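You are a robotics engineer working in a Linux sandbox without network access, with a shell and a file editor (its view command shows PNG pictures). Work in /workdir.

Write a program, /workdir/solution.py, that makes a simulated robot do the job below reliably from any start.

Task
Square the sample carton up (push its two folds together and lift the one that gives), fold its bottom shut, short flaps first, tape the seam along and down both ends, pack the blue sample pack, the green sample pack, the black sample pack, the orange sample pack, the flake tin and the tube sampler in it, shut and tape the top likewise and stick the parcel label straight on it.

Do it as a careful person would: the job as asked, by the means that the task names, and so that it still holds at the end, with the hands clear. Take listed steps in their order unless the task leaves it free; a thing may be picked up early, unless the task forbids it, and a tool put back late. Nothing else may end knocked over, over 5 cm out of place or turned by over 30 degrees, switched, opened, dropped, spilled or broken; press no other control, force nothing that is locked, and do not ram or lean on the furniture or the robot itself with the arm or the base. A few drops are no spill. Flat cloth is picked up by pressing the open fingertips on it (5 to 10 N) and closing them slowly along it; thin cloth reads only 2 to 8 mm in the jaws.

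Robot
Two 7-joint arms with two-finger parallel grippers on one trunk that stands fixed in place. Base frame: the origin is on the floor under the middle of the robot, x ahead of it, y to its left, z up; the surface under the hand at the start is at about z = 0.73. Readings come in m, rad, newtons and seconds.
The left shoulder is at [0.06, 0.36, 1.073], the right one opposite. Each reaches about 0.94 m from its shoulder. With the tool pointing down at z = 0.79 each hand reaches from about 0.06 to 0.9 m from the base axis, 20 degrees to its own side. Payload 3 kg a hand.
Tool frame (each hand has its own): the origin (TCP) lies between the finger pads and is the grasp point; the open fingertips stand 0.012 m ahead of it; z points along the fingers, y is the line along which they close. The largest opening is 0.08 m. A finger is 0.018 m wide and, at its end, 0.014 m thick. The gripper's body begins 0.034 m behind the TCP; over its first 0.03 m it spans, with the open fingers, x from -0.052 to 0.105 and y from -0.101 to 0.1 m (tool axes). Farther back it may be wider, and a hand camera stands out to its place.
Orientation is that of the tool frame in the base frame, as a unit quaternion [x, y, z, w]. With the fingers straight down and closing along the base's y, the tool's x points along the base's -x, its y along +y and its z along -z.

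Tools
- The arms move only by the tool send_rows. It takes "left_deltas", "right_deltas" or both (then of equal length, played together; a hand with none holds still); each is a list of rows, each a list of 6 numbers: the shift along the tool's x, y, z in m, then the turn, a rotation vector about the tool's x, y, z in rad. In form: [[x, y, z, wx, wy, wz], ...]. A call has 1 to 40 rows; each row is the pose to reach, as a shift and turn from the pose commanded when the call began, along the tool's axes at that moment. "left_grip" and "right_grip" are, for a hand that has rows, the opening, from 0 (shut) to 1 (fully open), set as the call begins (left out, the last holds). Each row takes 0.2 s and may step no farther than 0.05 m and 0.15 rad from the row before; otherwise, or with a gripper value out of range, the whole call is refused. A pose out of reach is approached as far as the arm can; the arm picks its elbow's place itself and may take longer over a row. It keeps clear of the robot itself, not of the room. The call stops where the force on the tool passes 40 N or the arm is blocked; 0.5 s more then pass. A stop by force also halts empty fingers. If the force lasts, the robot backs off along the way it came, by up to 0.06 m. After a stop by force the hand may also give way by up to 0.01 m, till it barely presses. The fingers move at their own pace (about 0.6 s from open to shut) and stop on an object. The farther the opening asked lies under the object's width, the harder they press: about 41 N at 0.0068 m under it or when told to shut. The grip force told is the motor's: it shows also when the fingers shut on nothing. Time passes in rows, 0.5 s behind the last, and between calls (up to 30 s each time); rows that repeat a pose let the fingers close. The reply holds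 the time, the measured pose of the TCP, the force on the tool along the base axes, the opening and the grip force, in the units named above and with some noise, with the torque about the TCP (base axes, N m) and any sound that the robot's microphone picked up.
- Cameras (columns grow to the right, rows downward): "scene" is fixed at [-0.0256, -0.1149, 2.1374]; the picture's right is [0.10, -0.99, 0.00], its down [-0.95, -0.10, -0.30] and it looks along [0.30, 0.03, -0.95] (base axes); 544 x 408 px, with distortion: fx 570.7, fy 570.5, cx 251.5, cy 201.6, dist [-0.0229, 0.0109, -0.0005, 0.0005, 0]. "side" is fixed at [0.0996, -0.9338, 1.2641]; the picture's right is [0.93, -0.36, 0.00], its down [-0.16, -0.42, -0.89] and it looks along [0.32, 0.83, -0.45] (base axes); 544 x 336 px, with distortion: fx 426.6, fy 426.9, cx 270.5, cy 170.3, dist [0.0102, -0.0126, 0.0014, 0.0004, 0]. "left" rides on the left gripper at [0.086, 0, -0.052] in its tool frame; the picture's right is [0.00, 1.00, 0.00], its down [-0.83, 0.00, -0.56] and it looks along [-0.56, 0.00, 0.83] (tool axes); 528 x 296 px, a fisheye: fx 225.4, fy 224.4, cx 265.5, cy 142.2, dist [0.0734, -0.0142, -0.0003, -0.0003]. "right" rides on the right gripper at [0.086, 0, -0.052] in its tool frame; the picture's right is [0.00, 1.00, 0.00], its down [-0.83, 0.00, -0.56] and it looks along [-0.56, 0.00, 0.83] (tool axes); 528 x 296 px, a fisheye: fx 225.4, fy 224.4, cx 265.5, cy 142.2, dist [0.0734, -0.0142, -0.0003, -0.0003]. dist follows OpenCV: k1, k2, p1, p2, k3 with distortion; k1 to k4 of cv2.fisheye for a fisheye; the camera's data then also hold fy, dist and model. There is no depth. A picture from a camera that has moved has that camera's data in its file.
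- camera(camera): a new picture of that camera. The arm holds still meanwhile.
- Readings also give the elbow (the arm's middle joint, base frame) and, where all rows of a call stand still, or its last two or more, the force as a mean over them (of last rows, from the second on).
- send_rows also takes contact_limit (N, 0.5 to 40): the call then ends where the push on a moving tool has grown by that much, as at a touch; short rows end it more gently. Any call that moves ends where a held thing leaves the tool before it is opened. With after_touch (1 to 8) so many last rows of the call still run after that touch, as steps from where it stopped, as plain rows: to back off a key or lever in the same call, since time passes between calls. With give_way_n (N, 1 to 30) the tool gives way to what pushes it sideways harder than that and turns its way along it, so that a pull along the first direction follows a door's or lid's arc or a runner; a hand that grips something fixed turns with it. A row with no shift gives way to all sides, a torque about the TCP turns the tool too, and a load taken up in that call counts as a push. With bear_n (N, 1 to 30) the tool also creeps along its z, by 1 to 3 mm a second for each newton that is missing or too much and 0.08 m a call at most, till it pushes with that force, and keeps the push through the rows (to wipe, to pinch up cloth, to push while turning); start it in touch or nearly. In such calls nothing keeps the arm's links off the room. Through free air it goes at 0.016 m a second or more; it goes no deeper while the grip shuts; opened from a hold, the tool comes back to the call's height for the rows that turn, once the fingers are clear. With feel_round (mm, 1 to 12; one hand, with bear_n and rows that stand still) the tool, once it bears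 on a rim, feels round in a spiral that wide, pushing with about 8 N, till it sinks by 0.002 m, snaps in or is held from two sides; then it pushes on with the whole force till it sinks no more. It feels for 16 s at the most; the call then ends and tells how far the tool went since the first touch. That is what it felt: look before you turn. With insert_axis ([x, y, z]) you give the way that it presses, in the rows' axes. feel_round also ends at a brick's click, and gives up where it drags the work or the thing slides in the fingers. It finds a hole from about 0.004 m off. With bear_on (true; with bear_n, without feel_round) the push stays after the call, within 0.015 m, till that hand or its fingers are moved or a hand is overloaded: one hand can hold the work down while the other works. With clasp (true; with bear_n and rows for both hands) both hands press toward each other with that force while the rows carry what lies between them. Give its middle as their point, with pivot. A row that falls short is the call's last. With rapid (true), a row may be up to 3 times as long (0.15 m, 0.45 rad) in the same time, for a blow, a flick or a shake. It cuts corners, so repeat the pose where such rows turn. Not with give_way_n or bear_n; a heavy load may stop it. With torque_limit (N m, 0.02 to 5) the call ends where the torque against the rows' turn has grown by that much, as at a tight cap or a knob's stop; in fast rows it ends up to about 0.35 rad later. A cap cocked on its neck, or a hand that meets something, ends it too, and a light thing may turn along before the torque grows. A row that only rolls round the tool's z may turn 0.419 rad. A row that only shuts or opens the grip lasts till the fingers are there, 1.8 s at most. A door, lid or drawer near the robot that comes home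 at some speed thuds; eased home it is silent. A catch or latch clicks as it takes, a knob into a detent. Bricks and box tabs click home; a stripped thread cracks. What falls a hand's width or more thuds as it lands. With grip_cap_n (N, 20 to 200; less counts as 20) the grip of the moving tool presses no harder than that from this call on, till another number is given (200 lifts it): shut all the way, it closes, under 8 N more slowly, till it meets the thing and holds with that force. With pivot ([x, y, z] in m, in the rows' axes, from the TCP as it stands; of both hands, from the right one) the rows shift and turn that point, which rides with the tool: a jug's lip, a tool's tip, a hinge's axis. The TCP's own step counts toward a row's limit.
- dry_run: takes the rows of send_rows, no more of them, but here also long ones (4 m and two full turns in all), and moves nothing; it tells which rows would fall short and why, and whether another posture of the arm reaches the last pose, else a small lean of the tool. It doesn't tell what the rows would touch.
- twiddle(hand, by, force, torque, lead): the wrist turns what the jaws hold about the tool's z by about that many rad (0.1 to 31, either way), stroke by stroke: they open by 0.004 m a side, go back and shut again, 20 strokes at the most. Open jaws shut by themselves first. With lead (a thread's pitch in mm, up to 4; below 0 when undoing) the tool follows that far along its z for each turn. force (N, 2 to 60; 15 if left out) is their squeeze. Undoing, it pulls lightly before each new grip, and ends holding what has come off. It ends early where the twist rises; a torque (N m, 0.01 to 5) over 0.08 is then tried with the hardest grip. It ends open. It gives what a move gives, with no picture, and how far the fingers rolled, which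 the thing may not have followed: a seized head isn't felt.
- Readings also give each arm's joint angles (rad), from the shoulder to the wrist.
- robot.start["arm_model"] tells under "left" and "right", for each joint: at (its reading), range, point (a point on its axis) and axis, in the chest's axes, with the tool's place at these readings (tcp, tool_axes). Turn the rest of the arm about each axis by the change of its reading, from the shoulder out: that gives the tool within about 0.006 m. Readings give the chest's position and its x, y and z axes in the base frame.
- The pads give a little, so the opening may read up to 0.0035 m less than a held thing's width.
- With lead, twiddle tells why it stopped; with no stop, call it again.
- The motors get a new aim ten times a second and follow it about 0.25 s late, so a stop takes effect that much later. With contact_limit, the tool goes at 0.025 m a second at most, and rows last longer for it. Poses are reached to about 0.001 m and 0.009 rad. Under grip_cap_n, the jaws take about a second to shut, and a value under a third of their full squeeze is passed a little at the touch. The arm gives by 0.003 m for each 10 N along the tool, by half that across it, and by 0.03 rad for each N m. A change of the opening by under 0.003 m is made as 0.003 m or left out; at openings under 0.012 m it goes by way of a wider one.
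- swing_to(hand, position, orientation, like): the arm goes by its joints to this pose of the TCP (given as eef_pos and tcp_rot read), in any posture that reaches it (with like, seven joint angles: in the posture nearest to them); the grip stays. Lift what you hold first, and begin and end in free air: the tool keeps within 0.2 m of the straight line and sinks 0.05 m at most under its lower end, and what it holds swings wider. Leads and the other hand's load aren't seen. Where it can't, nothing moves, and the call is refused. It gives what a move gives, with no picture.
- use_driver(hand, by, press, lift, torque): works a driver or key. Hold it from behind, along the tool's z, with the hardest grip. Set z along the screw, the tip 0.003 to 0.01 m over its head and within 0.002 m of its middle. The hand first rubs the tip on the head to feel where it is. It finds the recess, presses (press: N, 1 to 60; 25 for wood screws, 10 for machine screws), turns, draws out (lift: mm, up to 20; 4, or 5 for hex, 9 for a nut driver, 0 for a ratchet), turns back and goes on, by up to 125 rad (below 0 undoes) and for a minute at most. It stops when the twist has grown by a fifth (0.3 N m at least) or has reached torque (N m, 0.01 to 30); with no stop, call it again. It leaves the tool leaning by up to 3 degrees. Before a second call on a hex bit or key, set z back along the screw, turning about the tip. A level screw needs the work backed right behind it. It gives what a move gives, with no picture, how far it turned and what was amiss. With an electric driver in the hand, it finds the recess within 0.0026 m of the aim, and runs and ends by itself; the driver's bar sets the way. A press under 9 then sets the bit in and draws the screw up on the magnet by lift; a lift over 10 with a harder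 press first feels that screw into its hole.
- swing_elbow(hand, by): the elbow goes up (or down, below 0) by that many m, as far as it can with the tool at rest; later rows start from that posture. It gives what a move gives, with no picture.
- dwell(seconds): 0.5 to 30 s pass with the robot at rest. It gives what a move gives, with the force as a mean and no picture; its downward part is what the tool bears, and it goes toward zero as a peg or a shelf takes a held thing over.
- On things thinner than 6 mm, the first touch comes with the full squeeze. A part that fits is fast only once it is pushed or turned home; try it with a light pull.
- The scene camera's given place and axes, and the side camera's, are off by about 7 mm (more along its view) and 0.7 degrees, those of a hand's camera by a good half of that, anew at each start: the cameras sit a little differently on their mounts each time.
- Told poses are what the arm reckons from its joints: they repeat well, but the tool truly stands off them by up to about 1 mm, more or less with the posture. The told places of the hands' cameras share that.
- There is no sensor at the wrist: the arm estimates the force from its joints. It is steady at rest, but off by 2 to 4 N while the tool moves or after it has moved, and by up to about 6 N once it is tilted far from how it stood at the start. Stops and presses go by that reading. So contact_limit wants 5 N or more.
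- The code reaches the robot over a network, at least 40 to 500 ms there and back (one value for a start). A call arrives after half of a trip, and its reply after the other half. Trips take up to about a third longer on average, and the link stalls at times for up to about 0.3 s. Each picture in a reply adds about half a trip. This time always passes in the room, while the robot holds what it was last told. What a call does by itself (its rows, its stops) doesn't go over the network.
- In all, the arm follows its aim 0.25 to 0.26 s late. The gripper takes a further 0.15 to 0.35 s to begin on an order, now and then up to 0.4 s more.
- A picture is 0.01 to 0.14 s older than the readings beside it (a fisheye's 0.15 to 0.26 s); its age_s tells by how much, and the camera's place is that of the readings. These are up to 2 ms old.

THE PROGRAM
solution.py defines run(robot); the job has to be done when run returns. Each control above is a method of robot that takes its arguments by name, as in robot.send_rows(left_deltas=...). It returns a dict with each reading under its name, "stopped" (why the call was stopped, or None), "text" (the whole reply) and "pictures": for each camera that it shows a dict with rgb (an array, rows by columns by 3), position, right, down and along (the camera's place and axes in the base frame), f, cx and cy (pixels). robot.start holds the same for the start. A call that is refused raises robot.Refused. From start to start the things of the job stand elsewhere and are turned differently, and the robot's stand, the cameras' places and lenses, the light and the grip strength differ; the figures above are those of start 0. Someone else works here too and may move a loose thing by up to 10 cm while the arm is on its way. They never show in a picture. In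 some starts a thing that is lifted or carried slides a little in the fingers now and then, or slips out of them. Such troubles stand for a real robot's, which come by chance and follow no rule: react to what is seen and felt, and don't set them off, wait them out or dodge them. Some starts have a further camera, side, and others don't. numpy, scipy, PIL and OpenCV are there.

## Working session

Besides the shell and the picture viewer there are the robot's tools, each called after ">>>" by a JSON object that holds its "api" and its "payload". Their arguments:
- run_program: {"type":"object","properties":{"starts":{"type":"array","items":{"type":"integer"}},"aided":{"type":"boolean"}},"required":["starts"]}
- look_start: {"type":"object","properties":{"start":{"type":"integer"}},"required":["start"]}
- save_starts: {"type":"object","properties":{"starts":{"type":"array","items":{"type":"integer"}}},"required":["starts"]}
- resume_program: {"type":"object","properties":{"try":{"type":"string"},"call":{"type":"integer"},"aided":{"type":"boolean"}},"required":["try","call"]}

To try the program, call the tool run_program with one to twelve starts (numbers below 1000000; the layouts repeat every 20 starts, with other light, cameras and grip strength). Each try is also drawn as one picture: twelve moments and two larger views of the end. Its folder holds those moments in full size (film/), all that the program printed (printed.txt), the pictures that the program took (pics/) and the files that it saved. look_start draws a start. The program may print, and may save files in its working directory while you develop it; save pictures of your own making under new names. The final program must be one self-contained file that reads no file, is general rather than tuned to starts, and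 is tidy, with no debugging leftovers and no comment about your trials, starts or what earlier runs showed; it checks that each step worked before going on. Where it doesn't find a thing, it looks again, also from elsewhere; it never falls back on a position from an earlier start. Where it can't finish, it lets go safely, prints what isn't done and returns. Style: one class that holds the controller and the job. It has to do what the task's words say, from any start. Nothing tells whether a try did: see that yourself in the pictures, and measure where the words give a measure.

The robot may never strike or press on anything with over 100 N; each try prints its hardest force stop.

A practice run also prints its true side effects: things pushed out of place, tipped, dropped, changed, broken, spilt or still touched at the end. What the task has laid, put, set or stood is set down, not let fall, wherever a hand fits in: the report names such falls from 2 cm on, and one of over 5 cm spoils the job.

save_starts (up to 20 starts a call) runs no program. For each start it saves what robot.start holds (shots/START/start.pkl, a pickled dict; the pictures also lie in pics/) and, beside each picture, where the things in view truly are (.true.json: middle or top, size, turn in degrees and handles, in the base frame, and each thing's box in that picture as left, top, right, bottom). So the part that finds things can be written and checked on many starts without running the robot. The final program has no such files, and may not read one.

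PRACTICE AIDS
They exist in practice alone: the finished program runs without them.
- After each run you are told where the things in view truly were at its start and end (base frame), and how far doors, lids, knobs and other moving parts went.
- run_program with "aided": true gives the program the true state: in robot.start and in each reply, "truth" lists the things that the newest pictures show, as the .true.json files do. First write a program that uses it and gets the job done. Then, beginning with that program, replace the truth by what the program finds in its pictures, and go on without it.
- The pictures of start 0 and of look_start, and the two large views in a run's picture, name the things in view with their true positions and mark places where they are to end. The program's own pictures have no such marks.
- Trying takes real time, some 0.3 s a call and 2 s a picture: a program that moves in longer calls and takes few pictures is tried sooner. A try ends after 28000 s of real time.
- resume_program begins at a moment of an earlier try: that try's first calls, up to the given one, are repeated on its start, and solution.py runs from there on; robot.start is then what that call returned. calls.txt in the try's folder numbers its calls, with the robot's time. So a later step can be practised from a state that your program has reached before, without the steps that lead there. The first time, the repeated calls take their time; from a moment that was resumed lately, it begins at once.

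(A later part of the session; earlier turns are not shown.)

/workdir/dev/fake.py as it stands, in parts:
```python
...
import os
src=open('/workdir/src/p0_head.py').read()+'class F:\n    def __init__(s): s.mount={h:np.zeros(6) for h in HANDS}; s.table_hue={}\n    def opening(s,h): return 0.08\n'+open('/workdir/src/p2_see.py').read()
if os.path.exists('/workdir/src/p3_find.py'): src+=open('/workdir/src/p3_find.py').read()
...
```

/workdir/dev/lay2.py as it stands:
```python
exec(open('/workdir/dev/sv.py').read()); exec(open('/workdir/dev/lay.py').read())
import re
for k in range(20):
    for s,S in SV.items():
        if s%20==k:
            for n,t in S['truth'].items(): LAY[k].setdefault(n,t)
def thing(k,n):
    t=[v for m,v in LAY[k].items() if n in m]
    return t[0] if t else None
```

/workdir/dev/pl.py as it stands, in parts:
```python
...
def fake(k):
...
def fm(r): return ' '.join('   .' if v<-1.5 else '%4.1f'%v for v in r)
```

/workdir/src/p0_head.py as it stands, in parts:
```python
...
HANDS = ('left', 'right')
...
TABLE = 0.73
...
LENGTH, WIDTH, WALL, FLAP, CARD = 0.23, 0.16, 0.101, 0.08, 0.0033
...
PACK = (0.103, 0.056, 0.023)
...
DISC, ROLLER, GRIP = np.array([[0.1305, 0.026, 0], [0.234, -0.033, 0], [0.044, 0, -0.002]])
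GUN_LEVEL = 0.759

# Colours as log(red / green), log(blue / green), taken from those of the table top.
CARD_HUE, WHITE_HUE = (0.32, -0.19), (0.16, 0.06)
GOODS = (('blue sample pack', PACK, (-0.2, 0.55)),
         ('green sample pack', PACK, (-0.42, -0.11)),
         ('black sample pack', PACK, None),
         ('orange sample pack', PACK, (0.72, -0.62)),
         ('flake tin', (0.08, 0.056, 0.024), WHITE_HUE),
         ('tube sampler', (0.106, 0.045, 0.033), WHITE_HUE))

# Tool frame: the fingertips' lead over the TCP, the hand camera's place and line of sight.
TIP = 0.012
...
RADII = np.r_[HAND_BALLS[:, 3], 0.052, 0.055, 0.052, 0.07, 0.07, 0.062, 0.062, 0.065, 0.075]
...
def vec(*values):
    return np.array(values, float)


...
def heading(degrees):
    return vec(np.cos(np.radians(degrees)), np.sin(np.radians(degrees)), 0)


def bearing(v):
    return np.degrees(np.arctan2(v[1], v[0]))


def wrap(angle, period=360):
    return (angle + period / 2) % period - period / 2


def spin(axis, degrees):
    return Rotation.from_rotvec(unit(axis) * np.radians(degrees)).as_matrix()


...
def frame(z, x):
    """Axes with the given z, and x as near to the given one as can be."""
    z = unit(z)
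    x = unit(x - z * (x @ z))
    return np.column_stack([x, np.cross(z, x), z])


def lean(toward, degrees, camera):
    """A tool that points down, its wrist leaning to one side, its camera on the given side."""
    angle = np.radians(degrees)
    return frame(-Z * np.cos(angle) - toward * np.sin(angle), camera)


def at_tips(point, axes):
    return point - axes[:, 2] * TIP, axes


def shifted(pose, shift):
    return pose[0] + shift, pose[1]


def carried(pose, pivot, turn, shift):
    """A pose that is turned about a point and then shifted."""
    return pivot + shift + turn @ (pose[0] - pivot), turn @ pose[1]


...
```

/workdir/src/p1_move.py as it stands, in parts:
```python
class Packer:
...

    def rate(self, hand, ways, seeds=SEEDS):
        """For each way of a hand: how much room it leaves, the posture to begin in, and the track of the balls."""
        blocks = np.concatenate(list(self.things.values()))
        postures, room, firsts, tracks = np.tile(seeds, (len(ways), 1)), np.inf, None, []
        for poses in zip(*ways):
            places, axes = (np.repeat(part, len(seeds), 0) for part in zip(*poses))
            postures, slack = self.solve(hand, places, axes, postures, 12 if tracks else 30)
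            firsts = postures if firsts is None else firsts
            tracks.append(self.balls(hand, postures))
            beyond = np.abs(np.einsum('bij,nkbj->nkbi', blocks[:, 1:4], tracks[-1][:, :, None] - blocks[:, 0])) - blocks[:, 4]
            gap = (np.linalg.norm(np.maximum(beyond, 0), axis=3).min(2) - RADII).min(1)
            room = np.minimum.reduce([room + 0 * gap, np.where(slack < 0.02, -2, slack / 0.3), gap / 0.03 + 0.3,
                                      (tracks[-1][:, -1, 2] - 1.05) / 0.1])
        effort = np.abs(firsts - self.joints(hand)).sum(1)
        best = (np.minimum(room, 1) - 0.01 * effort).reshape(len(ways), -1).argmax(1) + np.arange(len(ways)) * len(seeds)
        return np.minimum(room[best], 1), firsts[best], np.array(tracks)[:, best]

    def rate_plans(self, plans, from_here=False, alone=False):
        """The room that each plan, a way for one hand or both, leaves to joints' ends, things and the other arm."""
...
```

```bash
cd /workdir
cat > src/p0b_ways.py <<'E'
def beside(rim, out, points):
    """A hand at one side of the carton: its tips' distance from the middle, their height over the rim, its lean."""
    return [at_tips(rim + out * reach + Z * height, lean(out, tilt, out)) for reach, height, tilt in points]


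def astride(rim, out, points):
    return {'left': beside(rim, out, points), 'right': beside(rim, -out, points)}


def spreading(half, count):
    """Points that bend a flap outward from within, by so many of the steps that lay it flat."""
    steps = ((-0.025, 0.11), (-0.025, 0.062), (0.01, 0.055), (0.035, 0.04), (0.05, 0.02), (0.055, 0), (0.05, -0.01))
    return [(half + reach, height, 20) for reach, height in steps[:count]]


def closing(half, outside, tilt):
    """Points that push a flap upright from outside and then fold it flat."""
    points = [(half + outside, 0.12, 0), (half + outside, 0.035, 0), (half + min(outside, 0.03), 0.045, 0)]
    for angle, radius in ((0, 0.056), (15, 0.06), (30, 0.06), (45, 0.053), (60, 0.045), (75, 0.045), (94, 0.045)):
        sine, cosine = np.sin(np.radians(angle)), np.cos(np.radians(angle))
        points.append((half - radius * sine + 0.013 * cosine, 0.004 + radius * cosine + 0.006 * sine, min(angle, tilt)))
    return points


def holder_plan(rim, along, across):
    """The left hand, open, comes down on both short flaps, while the right one keeps its flap down by the hinge."""
    axes = frame(-Z, across)
    return {'left': [at_tips(rim + along * ahead + across * 0.035 + Z * height, axes)
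                     for ahead, height in ((0.03, 0.11), (0.014, 0.06), (0.012, 0.03), (0.006, 0))],
            'right': beside(rim - across * 0.02, -along, [(0.098, 0.008, 40)]) * 4}


def pressing(point, toward, tilt, camera):
    """A hand that comes down to press on a point, leaning to one side, with its camera on that side (1) or not (-1)."""
    return [at_tips(point + Z * height, lean(toward, tilt, toward * camera)) for height in (0.1, 0.012)]


def stroke(rim, along, points):
    """The right hand with the tape gun: the roller's place along the seam, its height over the rim, the gun's pitch."""
    way = []
    for ahead, height, pitch in points:
        gun = spin(np.cross(Z, along), pitch) @ np.column_stack([along, Z, np.cross(along, Z)])
        way.append((rim + along * ahead + Z * height + gun @ (GRIP - ROLLER), gun @ frame(-Z, -X)))
    return way


def far_end_plan(rim, along, turn, tilt, camera):
    return {'left': pressing(rim - along * 0.075, spin(Z, turn) @ along, tilt, camera)[1:] * 3,
            'right': stroke(rim, along, ((0.145, -0.06, 89), (0.131, 0.01, 85), (0.09, 0.013, 76)))}


def near_end_plan(rim, along, turn, tilt, camera):
    point = rim + along * 0.07 + np.cross(Z, along) * 0.03
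    return {'left': pressing(point, spin(Z, turn) @ along, tilt, camera)[1:] * 3,
            'right': stroke(rim, along, ((-0.09, 0.013, 45), (-0.14, -0.06, 42), (-0.131, -0.06, 51)))}


def clasp_pose(point, out, up, tilt):
    """A hand whose open fingertips stand on the wall that faces out, leaning about their edge toward up."""
    axes = frame(-out * np.cos(np.radians(tilt)) - up * np.sin(np.radians(tilt)), -up)
    edge = 0.009 * np.sign(tilt)
    return point + up * edge - axes @ vec(-edge, 0, TIP), axes


def turn_over_plan(foot, along, quarter, midway):
    """Both hands clasp the carton between two walls, swing it round to the azimuth midway, roll it over and swing back."""
    half, depth = (vec(LENGTH, WIDTH) / 2 + CARD)[::-1 if quarter % 180 else 1]
    azimuth = bearing(along) + quarter
    swing = wrap(midway - azimuth)
    steps = [(0, CLASP, 0), (0, CLASP + 0.02, 0)]
    for angle in range(0, 181, 15):
        cosine, sine = np.cos(np.radians(angle)), np.sin(np.radians(angle))
        lowest = max(CLASP * cosine, (CLASP - WALL - FLAP) * cosine) + depth * sine
        steps.append((angle, max(lowest + 0.02, 0.19 * min(angle, 180 - angle, 60) / 60), swing))
    steps += [(180, WALL + FLAP - CLASP + lift, 0) for lift in (0.025, CARD)]
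    return {hand: [clasp_pose(foot + Z * height + heading(azimuth + turn) * half * side, heading(azimuth + turn) * side,
                              spin(heading(azimuth + turn), angle) @ Z, 35 * np.clip((90 - angle) / 70, -1, 1))
                   for angle, height, turn in steps] for hand, side in zip(HANDS, (1, -1))}


def stand_up_plan(lying, foot, along, hand, slant, camera, flip):
    """A hand pinches the lying carton by its upper bottom flap, tips it upright and sets it down at foot."""
    run = heading(lying[2])
    axis, corner = np.cross(Z, run), np.radians(lying[3])
    middle = vec(*lying[:2], TABLE + CARD) + (run * np.cos(corner) + Z * np.sin(corner)) * WIDTH / 2
    tip = 2 * middle - vec(*lying[:2], TABLE + CARD / 2) - axis * (WALL / 2 + FLAP)
    pinch = (tip + axis * 0.013, frame(spin(Z, slant) @ axis, run * camera))
    yaw = wrap(bearing(along) - lying[2] + flip)
    way = [shifted(pinch, -axis * 0.035 + Z * 0.1), shifted(pinch, -axis * 0.035), pinch]
    for tipped, height, part in ((0, 0.11, 0), (30, 0.17, 0), (60, 0.19, 0.2), (90, 0.18, 0.5), (90, 0.16, 1), (90, 0.1315, 1)):
        place = middle + (foot - middle) * part
        way.append(carried(pinch, middle, spin(Z, yaw * part) @ spin(run, -tipped), vec(*place[:2], TABLE + height) - middle))
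    return {hand: way}


def grasp_axes(camera):
    """A hand over one of the goods, its camera raised so far that it clears the carton's wall later."""
    return lean(-camera, 15, camera)


def packing_way(floor, out, camera, size, level):
    """A hand lowers a thing on the stack at one end of the carton, leaning so that it clears that end."""
    tilt = spin(np.cross(out, Z), 18 if level < 0.04 else 10)
    place = floor + out * 0.012 + Z * (level + 0.004) + tilt @ (out * size[1] / 2 + Z * (size[2] - BITE))
    pose = at_tips(place, tilt @ grasp_axes(camera))
    return [shifted(pose, -out * 0.015 + Z * (0.22 - level)), shifted(pose, -out * 0.005 + Z * 0.025), pose]


E
python3 - <<'E'
s=open('/workdir/src/p0_head.py').read()
s=s.replace("GUN_LEVEL = 0.759\n","""GUN_LEVEL = 0.759

# Heights over the table: the rim of the carton standing on its flaps and on its bottom, and where it is clasped.
HIGH_RIM, LOW_RIM, CLASP = 0.1815, 0.104, 0.12
BITE = 0.014

# Ways to lean on the carton: the turn from the seam, the lean and the camera's side.
FAR_END_HOLDS = list(product((180, 135, 45), (12, 32), (1, -1)))
NEAR_END_HOLDS = list(product((90, 45), (25,), (1, -1)))
CLASPS = list(product((0, 90), (95,)))
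PINCHES = list(product(HANDS[::-1], (0, 25, -25), (1, -1), (180, 0)))
""")
open('/workdir/src/p0_head.py','w').write(s)
s=open('/workdir/src/p1_move.py').read()
s=s.replace('''    def rate(self, hand, ways''','''    def clearance(self, points):
        """How far each point is from the nearest of the things that stand around."""
        blocks = np.concatenate(list(self.things.values()))
        beyond = np.abs(np.einsum('bij,...bj->...bi', blocks[:, 1:4], points[..., None, :] - blocks[:, 0])) - blocks[:, 4]
        return np.linalg.norm(np.maximum(beyond, 0), axis=-1).min(-1)

    def rate(self, hand, ways''').replace('''        blocks = np.concatenate(list(self.things.values()))
        postures, room''','''        postures, room''').replace('''            beyond = np.abs(np.einsum('bij,nkbj->nkbi', blocks[:, 1:4], tracks[-1][:, :, None] - blocks[:, 0])) - blocks[:, 4]
            gap = (np.linalg.norm(np.maximum(beyond, 0), axis=3).min(2) - RADII).min(1)
''','''            gap = (self.clearance(tracks[-1]) - RADII).min(1)
''')
open('/workdir/src/p1_move.py','w').write(s)
E
cat > src/p4_job.py <<'E'

    # ------------------------------------------------------------------ the job

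    def choose_station(self, lying):
        """Where the carton is to stand and how it is turned, so that every later step is within reach."""
        def stages(foot, along):
            across, rims = np.cross(Z, along), (foot + Z * LOW_RIM, foot + Z * HIGH_RIM)
            yield [{'right': far_end_plan(rims[0], along, 180, 12, 1)['right'] + near_end_plan(rims[0], along, 90, 25, 1)['right']}]
            for rim, outside in zip(rims, (0.058, 0.028)):
                points = closing(LENGTH / 2, outside, 15)
                yield [{hand: astride(rim, along * side, [points[1], points[-1]])[hand]
                        + holder_plan(rim, along * side, across * other)[hand][-1:] for hand in HANDS}
                       for side, other in product((1, -1), repeat=2)]
            yield [turn_over_plan(foot, along, *clasp) for clasp in CLASPS]
            for rim in rims:
                points = spreading(WIDTH / 2, 7)[::6] + closing(WIDTH / 2, 0.088, 30)[1::8]
                yield [astride(rim, across * side, points) for side in (1, -1)]
                yield [far_end_plan(rim, along, *hold) for hold in FAR_END_HOLDS]
                yield [near_end_plan(rim, along, *hold) for hold in NEAR_END_HOLDS]
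            for side in (1, -1):
                yield [{'left': packing_way(foot + Z * 2 * CARD, along * side, across * other, PACK, 0)} for other in (1, -1)]
            yield [stand_up_plan(lying, foot, along, *pinch) for pinch in PINCHES if pinch[0] == 'right']

        feet = [vec(x, y, TABLE) for x in self.edge + np.arange(0.085, 0.23, 0.025) for y in lying[1] + np.arange(-0.15, 0.2, 0.025)]
        ring = np.array([heading(angle) * 0.147 + Z * 0.035 for angle in range(0, 360, 10)])
        stations = [(foot, heading(yaw)) for foot in feet if self.clearance(foot + ring).min() > 0.005 for yaw in range(-10, 111, 10)]
        plans, room, log = [stages(*station) for station in stations], np.ones(len(stations)), []
        kept = np.arange(len(stations))
        while (options := [next(plans[index], None) for index in kept])[0]:
            rooms = self.rate_plans(sum(options, []), alone=True)[0].reshape(len(kept), -1).max(1)
            room[kept] = np.minimum(room[kept], rooms) + 0.02 * rooms
            log.append(dict(zip(kept, rooms)))
            kept = kept[np.argsort(-room[kept])][:max(8, int(min(len(kept) * 0.6, (room[kept] > 0.1).sum())))]
        self.log = [(stations[k][0][:2], round(bearing(stations[k][1])), [l[k] for l in log]) for k in kept], len(stations)
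        return stations[kept[0]]
E
cat > /tmp/a.py <<'E'
exec(open('/workdir/dev/pl.py').read())
import sys
for k in map(int,sys.argv[1:]):
    f,bc,h=fake(k); f.edge=bc[0]-0.16; c=LAY[k]['sample carton']; t=time.time()
    ly=vec(*(vec(*c['centre'])+heading(c['yaw'])*0.045)[:2],c['yaw'],90)
    f.choose_station(ly); print(k,'root',c['centre'][:2],f.log[1],'%.0fs'%(time.time()-t))
    for p,y,l in f.log[0][:2]: print('    ',p,'%4d'%y,fm(l))
E
(OMP_NUM_THREADS=1 python3 /tmp/a.py 0 2 4 6 8 10 12 14 16 18 > /tmp/o1 &  OMP_NUM_THREADS=1 python3 /tmp/a.py 1 3 5 7 9 11 13 15 17 19 > /tmp/o2; wait; cat /tmp/o1 /tmp/o2)
```

```text
0 root [0.381, 0.001] 468 20s
     [ 0.409 -0.094]  100  1.0  0.9  1.0  0.7  0.7  1.0  1.0  1.0  1.0  1.0  1.0  1.0  1.0
     [ 0.409 -0.069]   90  1.0  0.7  1.0  0.8  0.7  1.0  1.0  1.0  1.0  1.0  1.0  1.0  1.0
2 root [0.38, 0.0] 403 15s
     [ 0.396 -0.07 ]  100  1.0  0.9  1.0  0.5  0.5  1.0  1.0  1.0  1.0  1.0  1.0  1.0  1.0
     [ 0.421 -0.095]   80  1.0  0.5  0.8  0.5  0.5  1.0  1.0  0.8  1.0  1.0  1.0  1.0  1.0
4 root [0.516, -0.125] 325 14s
     [ 0.412 -0.048]   90  0.8  0.8  1.0  0.7  1.0  0.8  1.0  0.8  1.0  1.0  1.0  1.0  1.0
     [ 0.462 -0.073]   70  0.7  0.7  1.0  0.7  1.0  0.7  1.0  1.0  1.0  1.0  1.0  1.0  1.0
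6 root [0.462, -0.043] 507 20s
     [ 0.432 -0.163]  100  1.0  1.0  1.0  1.0  1.0  1.0  1.0  1.0  1.0  1.0  1.0  1.0  1.0
     [ 0.457 -0.163]   90  1.0  1.0  1.0  1.0  1.0  1.0  1.0  1.0  1.0  1.0  1.0  1.0  1.0
8 root [0.394, -0.003] 481 21s
     [ 0.406 -0.072]  100  1.0  1.0  1.0  0.8  1.0  1.0  1.0  1.0  1.0  1.0  1.0  1.0  0.8
     [ 0.406 -0.047]   90  0.9  0.8  1.0  0.6  1.0  0.9  1.0  0.8  1.0  1.0  1.0  1.0  0.8
10 root [0.502, 0.091] 442 15s
     [ 0.415 -0.079]   90  1.0  0.7  1.0  0.9  1.0  1.0  1.0  1.0  1.0  1.0  1.0  1.0  1.0
     [ 0.415 -0.054]   90  0.8  0.8  1.0  0.8  1.0  0.8  1.0  1.0  1.0  1.0  1.0  1.0  1.0
12 root [0.507, 0.053] 416 14s
     [ 0.426 -0.066]   90  0.8  0.9  1.0  0.7  1.0  0.8  1.0  1.0  1.0  1.0  1.0  1.0  1.0
     [ 0.401 -0.066]   90  1.0  0.6  0.9  0.7  1.0  1.0  1.0  1.0  1.0  1.0  1.0  1.0  1.0
14 root [0.43, 0.05] 416 16s
     [ 0.404 -0.07 ]   90  1.0  0.7  0.9  0.7  1.0  1.0  1.0  1.0  1.0  1.0  1.0  1.0  1.0
     [ 0.429 -0.045]   80  0.7  0.7  1.0  0.8  1.0  0.7  1.0  1.0  1.0  1.0  1.0  1.0  1.0
16 root [0.538, 0.045] 429 14s
     [ 0.46  -0.125]   80  0.9  0.8  1.0  0.9  1.0  0.9  1.0  1.0  1.0  1.0  1.0  1.0  1.0
     [ 0.46 -0.1 ]   80  0.7  0.8  1.0  0.9  0.9  0.7  1.0  1.0  1.0  1.0  1.0  1.0  1.0
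18 root [0.58, 0.1] 442 11s
     [0.568 0.08 ]    0  1.0  1.0  1.0  1.0  1.0  1.0  1.0  1.0  1.0  1.0  1.0  1.0  1.0
     [0.593 0.08 ]    0  1.0  1.0  1.0  1.0  1.0  1.0  1.0  1.0  1.0  1.0  1.0  1.0  1.0
1 root [0.449, 0.003] 442 17s
     [ 0.414 -0.067]   90  1.0  0.8  1.0  0.8  1.0  1.0  1.0  1.0  1.0  1.0  1.0  1.0  1.0
     [ 0.414 -0.092]   90  1.0  0.7  0.9  0.9  1.0  1.0  1.0  1.0  1.0  1.0  1.0  1.0  1.0
3 root [0.492, 0.034] 481 16s
     [ 0.429 -0.086]   90  1.0  0.8  1.0  0.9  1.0  1.0  1.0  1.0  1.0  1.0  1.0  1.0  1.0
     [ 0.404 -0.111]  100  1.0  0.8  1.0  0.9  1.0  1.0  1.0  1.0  1.0  1.0  1.0  1.0  1.0
5 root [0.396, -0.05] 468 18s
     [ 0.379 -0.07 ]   90  1.0  0.4  0.7  0.5  1.0  1.0  1.0  1.0  1.0  1.0  1.0  1.0  0.7
     [ 0.379 -0.095]  100  1.0  0.6  0.8  0.6  1.0  1.0  1.0  1.0  0.0  1.0  1.0  1.0  0.7
7 root [0.489, 0.108] 468 15s
     [ 0.42  -0.037]   80  0.8  0.7  1.0  0.7  1.0  0.8  1.0  1.0  1.0  1.0  1.0  1.0  1.0
     [ 0.395 -0.062]   90  1.0  0.6  0.9  0.6  1.0  1.0  1.0  1.0  1.0  1.0  1.0  1.0  1.0
9 root [0.627, 0.044] 429 8s
     [0.573 0.024]  -10  1.0  0.6  0.7  1.0  1.0  1.0  1.0  1.0  1.0  1.0  1.0  1.0  1.0
     [0.598 0.024]  -10  1.0  0.9  0.4  1.0  1.0  1.0  1.0  1.0  1.0  1.0  1.0  1.0  1.0
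11 root [0.441, 0.098] 442 15s
     [ 0.405 -0.047]   90  0.9  0.7  1.0  0.6  1.0  0.9  1.0  0.8  1.0  1.0  1.0  1.0  1.0
     [ 0.43  -0.022]   70  0.7  0.6  1.0  0.6  1.0  0.7  1.0  1.0  1.0  1.0  1.0  1.0  1.0
13 root [0.479, 0.118] 507 16s
     [ 0.425 -0.052]   80  0.8  0.6  1.0  0.8  1.0  0.8  1.0  1.0  1.0  1.0  1.0  1.0  1.0
     [ 0.45  -0.052]   70  0.7  0.6  1.0  0.7  1.0  0.7  1.0  1.0  1.0  1.0  1.0  1.0  1.0
15 root [0.494, 0.11] 442 14s
     [ 0.42 -0.06]   90  0.8  0.8  1.0  0.8  1.0  0.8  1.0  1.0  1.0  1.0  1.0  1.0  1.0
     [ 0.42  -0.035]   80  0.8  0.7  1.0  0.7  1.0  0.8  1.0  1.0  1.0  1.0  1.0  1.0  1.0
17 root [0.611, 0.047] 468 8s
     [0.588 0.004]  -10  1.0  0.7  0.5  1.0  1.0  1.0  1.0  1.0  1.0  0.9  1.0  1.0  1.0
     [0.588 0.029]  -10  1.0  0.9  0.5  1.0  1.0  1.0  1.0  1.0  1.0  1.0  1.0  1.0  1.0
19 root [0.524, 0.113] 442 14s
     [ 0.424 -0.057]   90  0.7  0.9  1.0  0.8  1.0  0.7  1.0  1.0  1.0  1.0  1.0  1.0  1.0
     [ 0.424 -0.057]   80  0.9  0.6  0.9  0.8  1.0  0.9  1.0  1.0  1.0  1.0  1.0  1.0  1.0
```

```bash
cd /workdir; ls; ls src dev; wc -l src/*.py; cat src/p0_head.py
```

```text
__pycache__
dev
pics
runs
shots
solution.py
src
start0
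v
dev:
base.py
bk.py
bk0.py
cal.py
cam.py
e1.py
e10.py
e11.py
e12.py
e13.py
e14.py
e15.py
e16.py
e17.py
e18.py
e19.py
e2.py
e20.py
e21.py
e22.py
e23.py
e24.py
e25.py
e26.py
e27.py
e28.py
e29.py
e3.py
e30.py
e31.py
e32.py
e4.py
e5.py
e6.py
e7.py
e8.py
e9.py
fake.py
h1.py
h2.py
kin.py
lay.py
lay2.py
mk.sh
mont.py
off.py
pl.py
st.py
st1.py
st2.py
st3.py
st4.py
st5.py
st6.py
st7.py
sv.py

src:
p0_head.py
p0b_ways.py
p1_move.py
p2_see.py
p3_find.py
p4_job.py
  191 src/p0_head.py
  108 src/p0b_ways.py
  195 src/p1_move.py
  175 src/p2_see.py
   94 src/p3_find.py
   35 src/p4_job.py
  798 total
"""Set up, pack, tape and label the sample carton with two arms and their hand cameras."""
from itertools import pairwise, product

import cv2
import numpy as np
from scipy.spatial.transform import Rotation

X, Y, Z = np.eye(3)
HANDS = ('left', 'right')
OUTWARD = {'left': Y, 'right': -Y}
OTHER = {'left': 'right', 'right': 'left'}

# Sizes of the things of the job, in metres.
TABLE = 0.73
CLEAR = 1.08
LENGTH, WIDTH, WALL, FLAP, CARD = 0.23, 0.16, 0.101, 0.08, 0.0033
BOARD = 0.011
FEEDER = 0.075
LABEL = (0.114, 0.076)
PACK = (0.103, 0.056, 0.023)

# The tape gun as it lies, from the middle of its handle (x forward, y toward its roll), and that point's height.
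DISC, ROLLER, GRIP = np.array([[0.1305, 0.026, 0], [0.234, -0.033, 0], [0.044, 0, -0.002]])
GUN_LEVEL = 0.759

# Heights over the table: the rim of the carton standing on its flaps and on its bottom, and where it is clasped.
HIGH_RIM, LOW_RIM, CLASP = 0.1815, 0.104, 0.12
BITE = 0.014

# Ways to lean on the carton: the turn from the seam, the lean and the camera's side.
FAR_END_HOLDS = list(product((180, 135, 45), (12, 32), (1, -1)))
NEAR_END_HOLDS = list(product((90, 45), (25,), (1, -1)))
CLASPS = list(product((0, 90), (95,)))
PINCHES = list(product(HANDS[::-1], (0, 25, -25), (1, -1), (180, 0)))

# Colours as log(red / green), log(blue / green), taken from those of the table top.
CARD_HUE, WHITE_HUE = (0.32, -0.19), (0.16, 0.06)
GOODS = (('blue sample pack', PACK, (-0.2, 0.55)),
         ('green sample pack', PACK, (-0.42, -0.11)),
         ('black sample pack', PACK, None),
         ('orange sample pack', PACK, (0.72, -0.62)),
         ('flake tin', (0.08, 0.056, 0.024), WHITE_HUE),
         ('tube sampler', (0.106, 0.045, 0.033), WHITE_HUE))

# Tool frame: the fingertips' lead over the TCP, the hand camera's place and line of sight.
TIP = 0.012
EYE, SIGHT = np.array([0.086, 0.0, -0.052]), np.array([-0.56, 0.0, 0.828])

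# Balls that fill the hand (tool frame and radius), then the radii of those in the wrist and forearm.
HAND_BALLS = np.array([[0, y, -0.057, 0.023] for y in np.linspace(-0.08, 0.08, 7)]
                      + [[0, y, -0.085, 0.028] for y in np.linspace(-0.072, 0.072, 5)]
                      + [[-0.033, 0, -0.066, 0.022], [0.092, 0, -0.069, 0.022], [0, 0, -0.14, 0.048], [0, 0, -0.2, 0.05]])
RADII = np.r_[HAND_BALLS[:, 3], 0.052, 0.055, 0.052, 0.07, 0.07, 0.062, 0.062, 0.065, 0.075]
SEEDS = np.array([[0, 0.2, 0, 2.2, twist, 1, roll] for twist in (-1.5, 0, 1.5) for roll in (-2.6, -0.8, 1)])


def vec(*values):
    return np.array(values, float)


def unit(v):
    return v / np.linalg.norm(v, axis=-1, keepdims=True)


def heading(degrees):
    return vec(np.cos(np.radians(degrees)), np.sin(np.radians(degrees)), 0)


def bearing(v):
    return np.degrees(np.arctan2(v[1], v[0]))


def wrap(angle, period=360):
    return (angle + period / 2) % period - period / 2


def spin(axis, degrees):
    return Rotation.from_rotvec(unit(axis) * np.radians(degrees)).as_matrix()


def rotvec(matrix):
    return Rotation.from_matrix(matrix).as_rotvec()


def frame(z, x):
    """Axes with the given z, and x as near to the given one as can be."""
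    z = unit(z)
    x = unit(x - z * (x @ z))
    return np.column_stack([x, np.cross(z, x), z])


def lean(toward, degrees, camera):
    """A tool that points down, its wrist leaning to one side, its camera on the given side."""
    angle = np.radians(degrees)
    return frame(-Z * np.cos(angle) - toward * np.sin(angle), camera)


def at_tips(point, axes):
    return point - axes[:, 2] * TIP, axes


def shifted(pose, shift):
    return pose[0] + shift, pose[1]


def carried(pose, pivot, turn, shift):
    """A pose that is turned about a point and then shifted."""
    return pivot + shift + turn @ (pose[0] - pivot), turn @ pose[1]


def filled(plan, step, turn):
    """A plan with so many poses put in between that no hand steps or turns by more than given."""
    rows = {hand: [] for hand in plan}
    for starts, ends in pairwise(zip(*plan.values())):
        legs = [(end[0] - start[0], rotvec(end[1] @ start[1].T)) for start, end in zip(starts, ends)]
        count = 1 + int(max(max(np.linalg.norm(shift) / step, np.linalg.norm(twist) / turn) for shift, twist in legs))
        for hand, start, (shift, twist) in zip(plan, starts, legs):
            rows[hand] += [carried(start, start[0], Rotation.from_rotvec(twist * part).as_matrix(), shift * part)
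                           for part in np.arange(1, count + 1) / count]
    return rows


def portion(plan, first, last=None):
    return {hand: way[first:last] for hand, way in plan.items()}


def viewpoint(target, azimuth, tilt, distance):
    """A hand whose camera looks at the target from one side; at a tilt of -34 it looks straight down."""
    axes = lean(heading(azimuth), tilt, heading(azimuth))
    return target - axes @ (SIGHT * distance + EYE), axes


def block(middle, axes, size):
    """A box as five rows: its middle, its three axes and its half sizes."""
    return np.array([middle, *axes, np.asarray(size) / 2])


def level_block(x, y, yaw, foot, size):
    along = heading(yaw)
    return block(vec(x, y, foot + size[2] / 2), (along, np.cross(Z, along), Z), size)


def carton_blocks(middle, along, across, up, corner, upper, lower):
    """The walls and flaps of the carton. Flap angles go round from the long side at -across."""
    slant = along * np.cos(np.radians(corner)) + across * np.sin(np.radians(corner))
    square = across * np.cos(np.radians(corner)) - along * np.sin(np.radians(corner))
    sides = ((along, -across, -slant * WIDTH, LENGTH), (slant, -square, along * LENGTH, WIDTH),
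             (along, across, slant * WIDTH, LENGTH), (slant, square, -along * LENGTH, WIDTH))
    blocks = []
    for (run, out, offset, length), *angles in zip(sides, upper, lower):
        centre = middle + offset / 2
        blocks.append(block(centre + out * CARD / 2, (run, out, up), (length + CARD, CARD, WALL)))
        hinge = WALL / 2 - (CARD if length == WIDTH else 0)
        for end, angle in zip((up, -up), np.radians(angles)):
            reach = end * np.cos(angle) - out * np.sin(angle)
            face = out * np.cos(angle) + end * np.sin(angle)
            blocks.append(block(centre + end * hinge + reach * FLAP / 2 + face * CARD / 2,
                                (run, face, reach), (length - CARD, CARD, FLAP)))
    return np.array(blocks)


def lying_carton(x, y, yaw, corner):
    """The carton on its long wall, whose middle is at x, y."""
    along, angle = heading(yaw), np.radians(corner)
    middle = vec(x, y, TABLE + CARD) + (along * np.cos(angle) + Z * np.sin(angle)) * WIDTH / 2
    return carton_blocks(middle, along, Z, np.cross(Z, along), corner, [0] * 4, [0] * 4)


def gun_blocks(x, y, yaw):
    """The red parts of the tape gun as it lies: its handle, and the disc at x, y on its roll."""
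    handle = vec(x, y, 0) - spin(Z, yaw) @ (DISC - (0.007, 0, 0))
    return np.array([level_block(*handle[:2], yaw, GUN_LEVEL - 0.013, (0.1265, 0.0217, 0.026))]
                    + [level_block(x, y, turn, GUN_LEVEL + 0.021, (0.07, 0.0139, 0.002)) for turn in np.arange(8) * 22.5])


def leaflet_blocks(x, y, yaw):
    """The leaflet, which leans back from its foot at x, y."""
    up = Z * np.cos(np.radians(27)) + heading(yaw) * np.sin(np.radians(27))
    axes = (heading(yaw + 90), np.cross(up, heading(yaw + 90)), up)
    return block(vec(x, y, TABLE) + up * 0.1485, axes, (0.42, 0.002, 0.297))[None]


def meets(eye, rays, blocks):
    """Which of the rays from the eye meet any of the blocks."""
    start = np.einsum('bij,bj->bi', blocks[:, 1:4], eye - blocks[:, 0])
    step = np.einsum('bij,nj->nbi', blocks[:, 1:4], rays) + 1e-12
    one, other = (-blocks[:, 4] - start) / step, (blocks[:, 4] - start) / step
    enter, leave = np.minimum(one, other).max(2), np.maximum(one, other).min(2)
    return ((enter < leave) & (leave > 0)).any(1)
```

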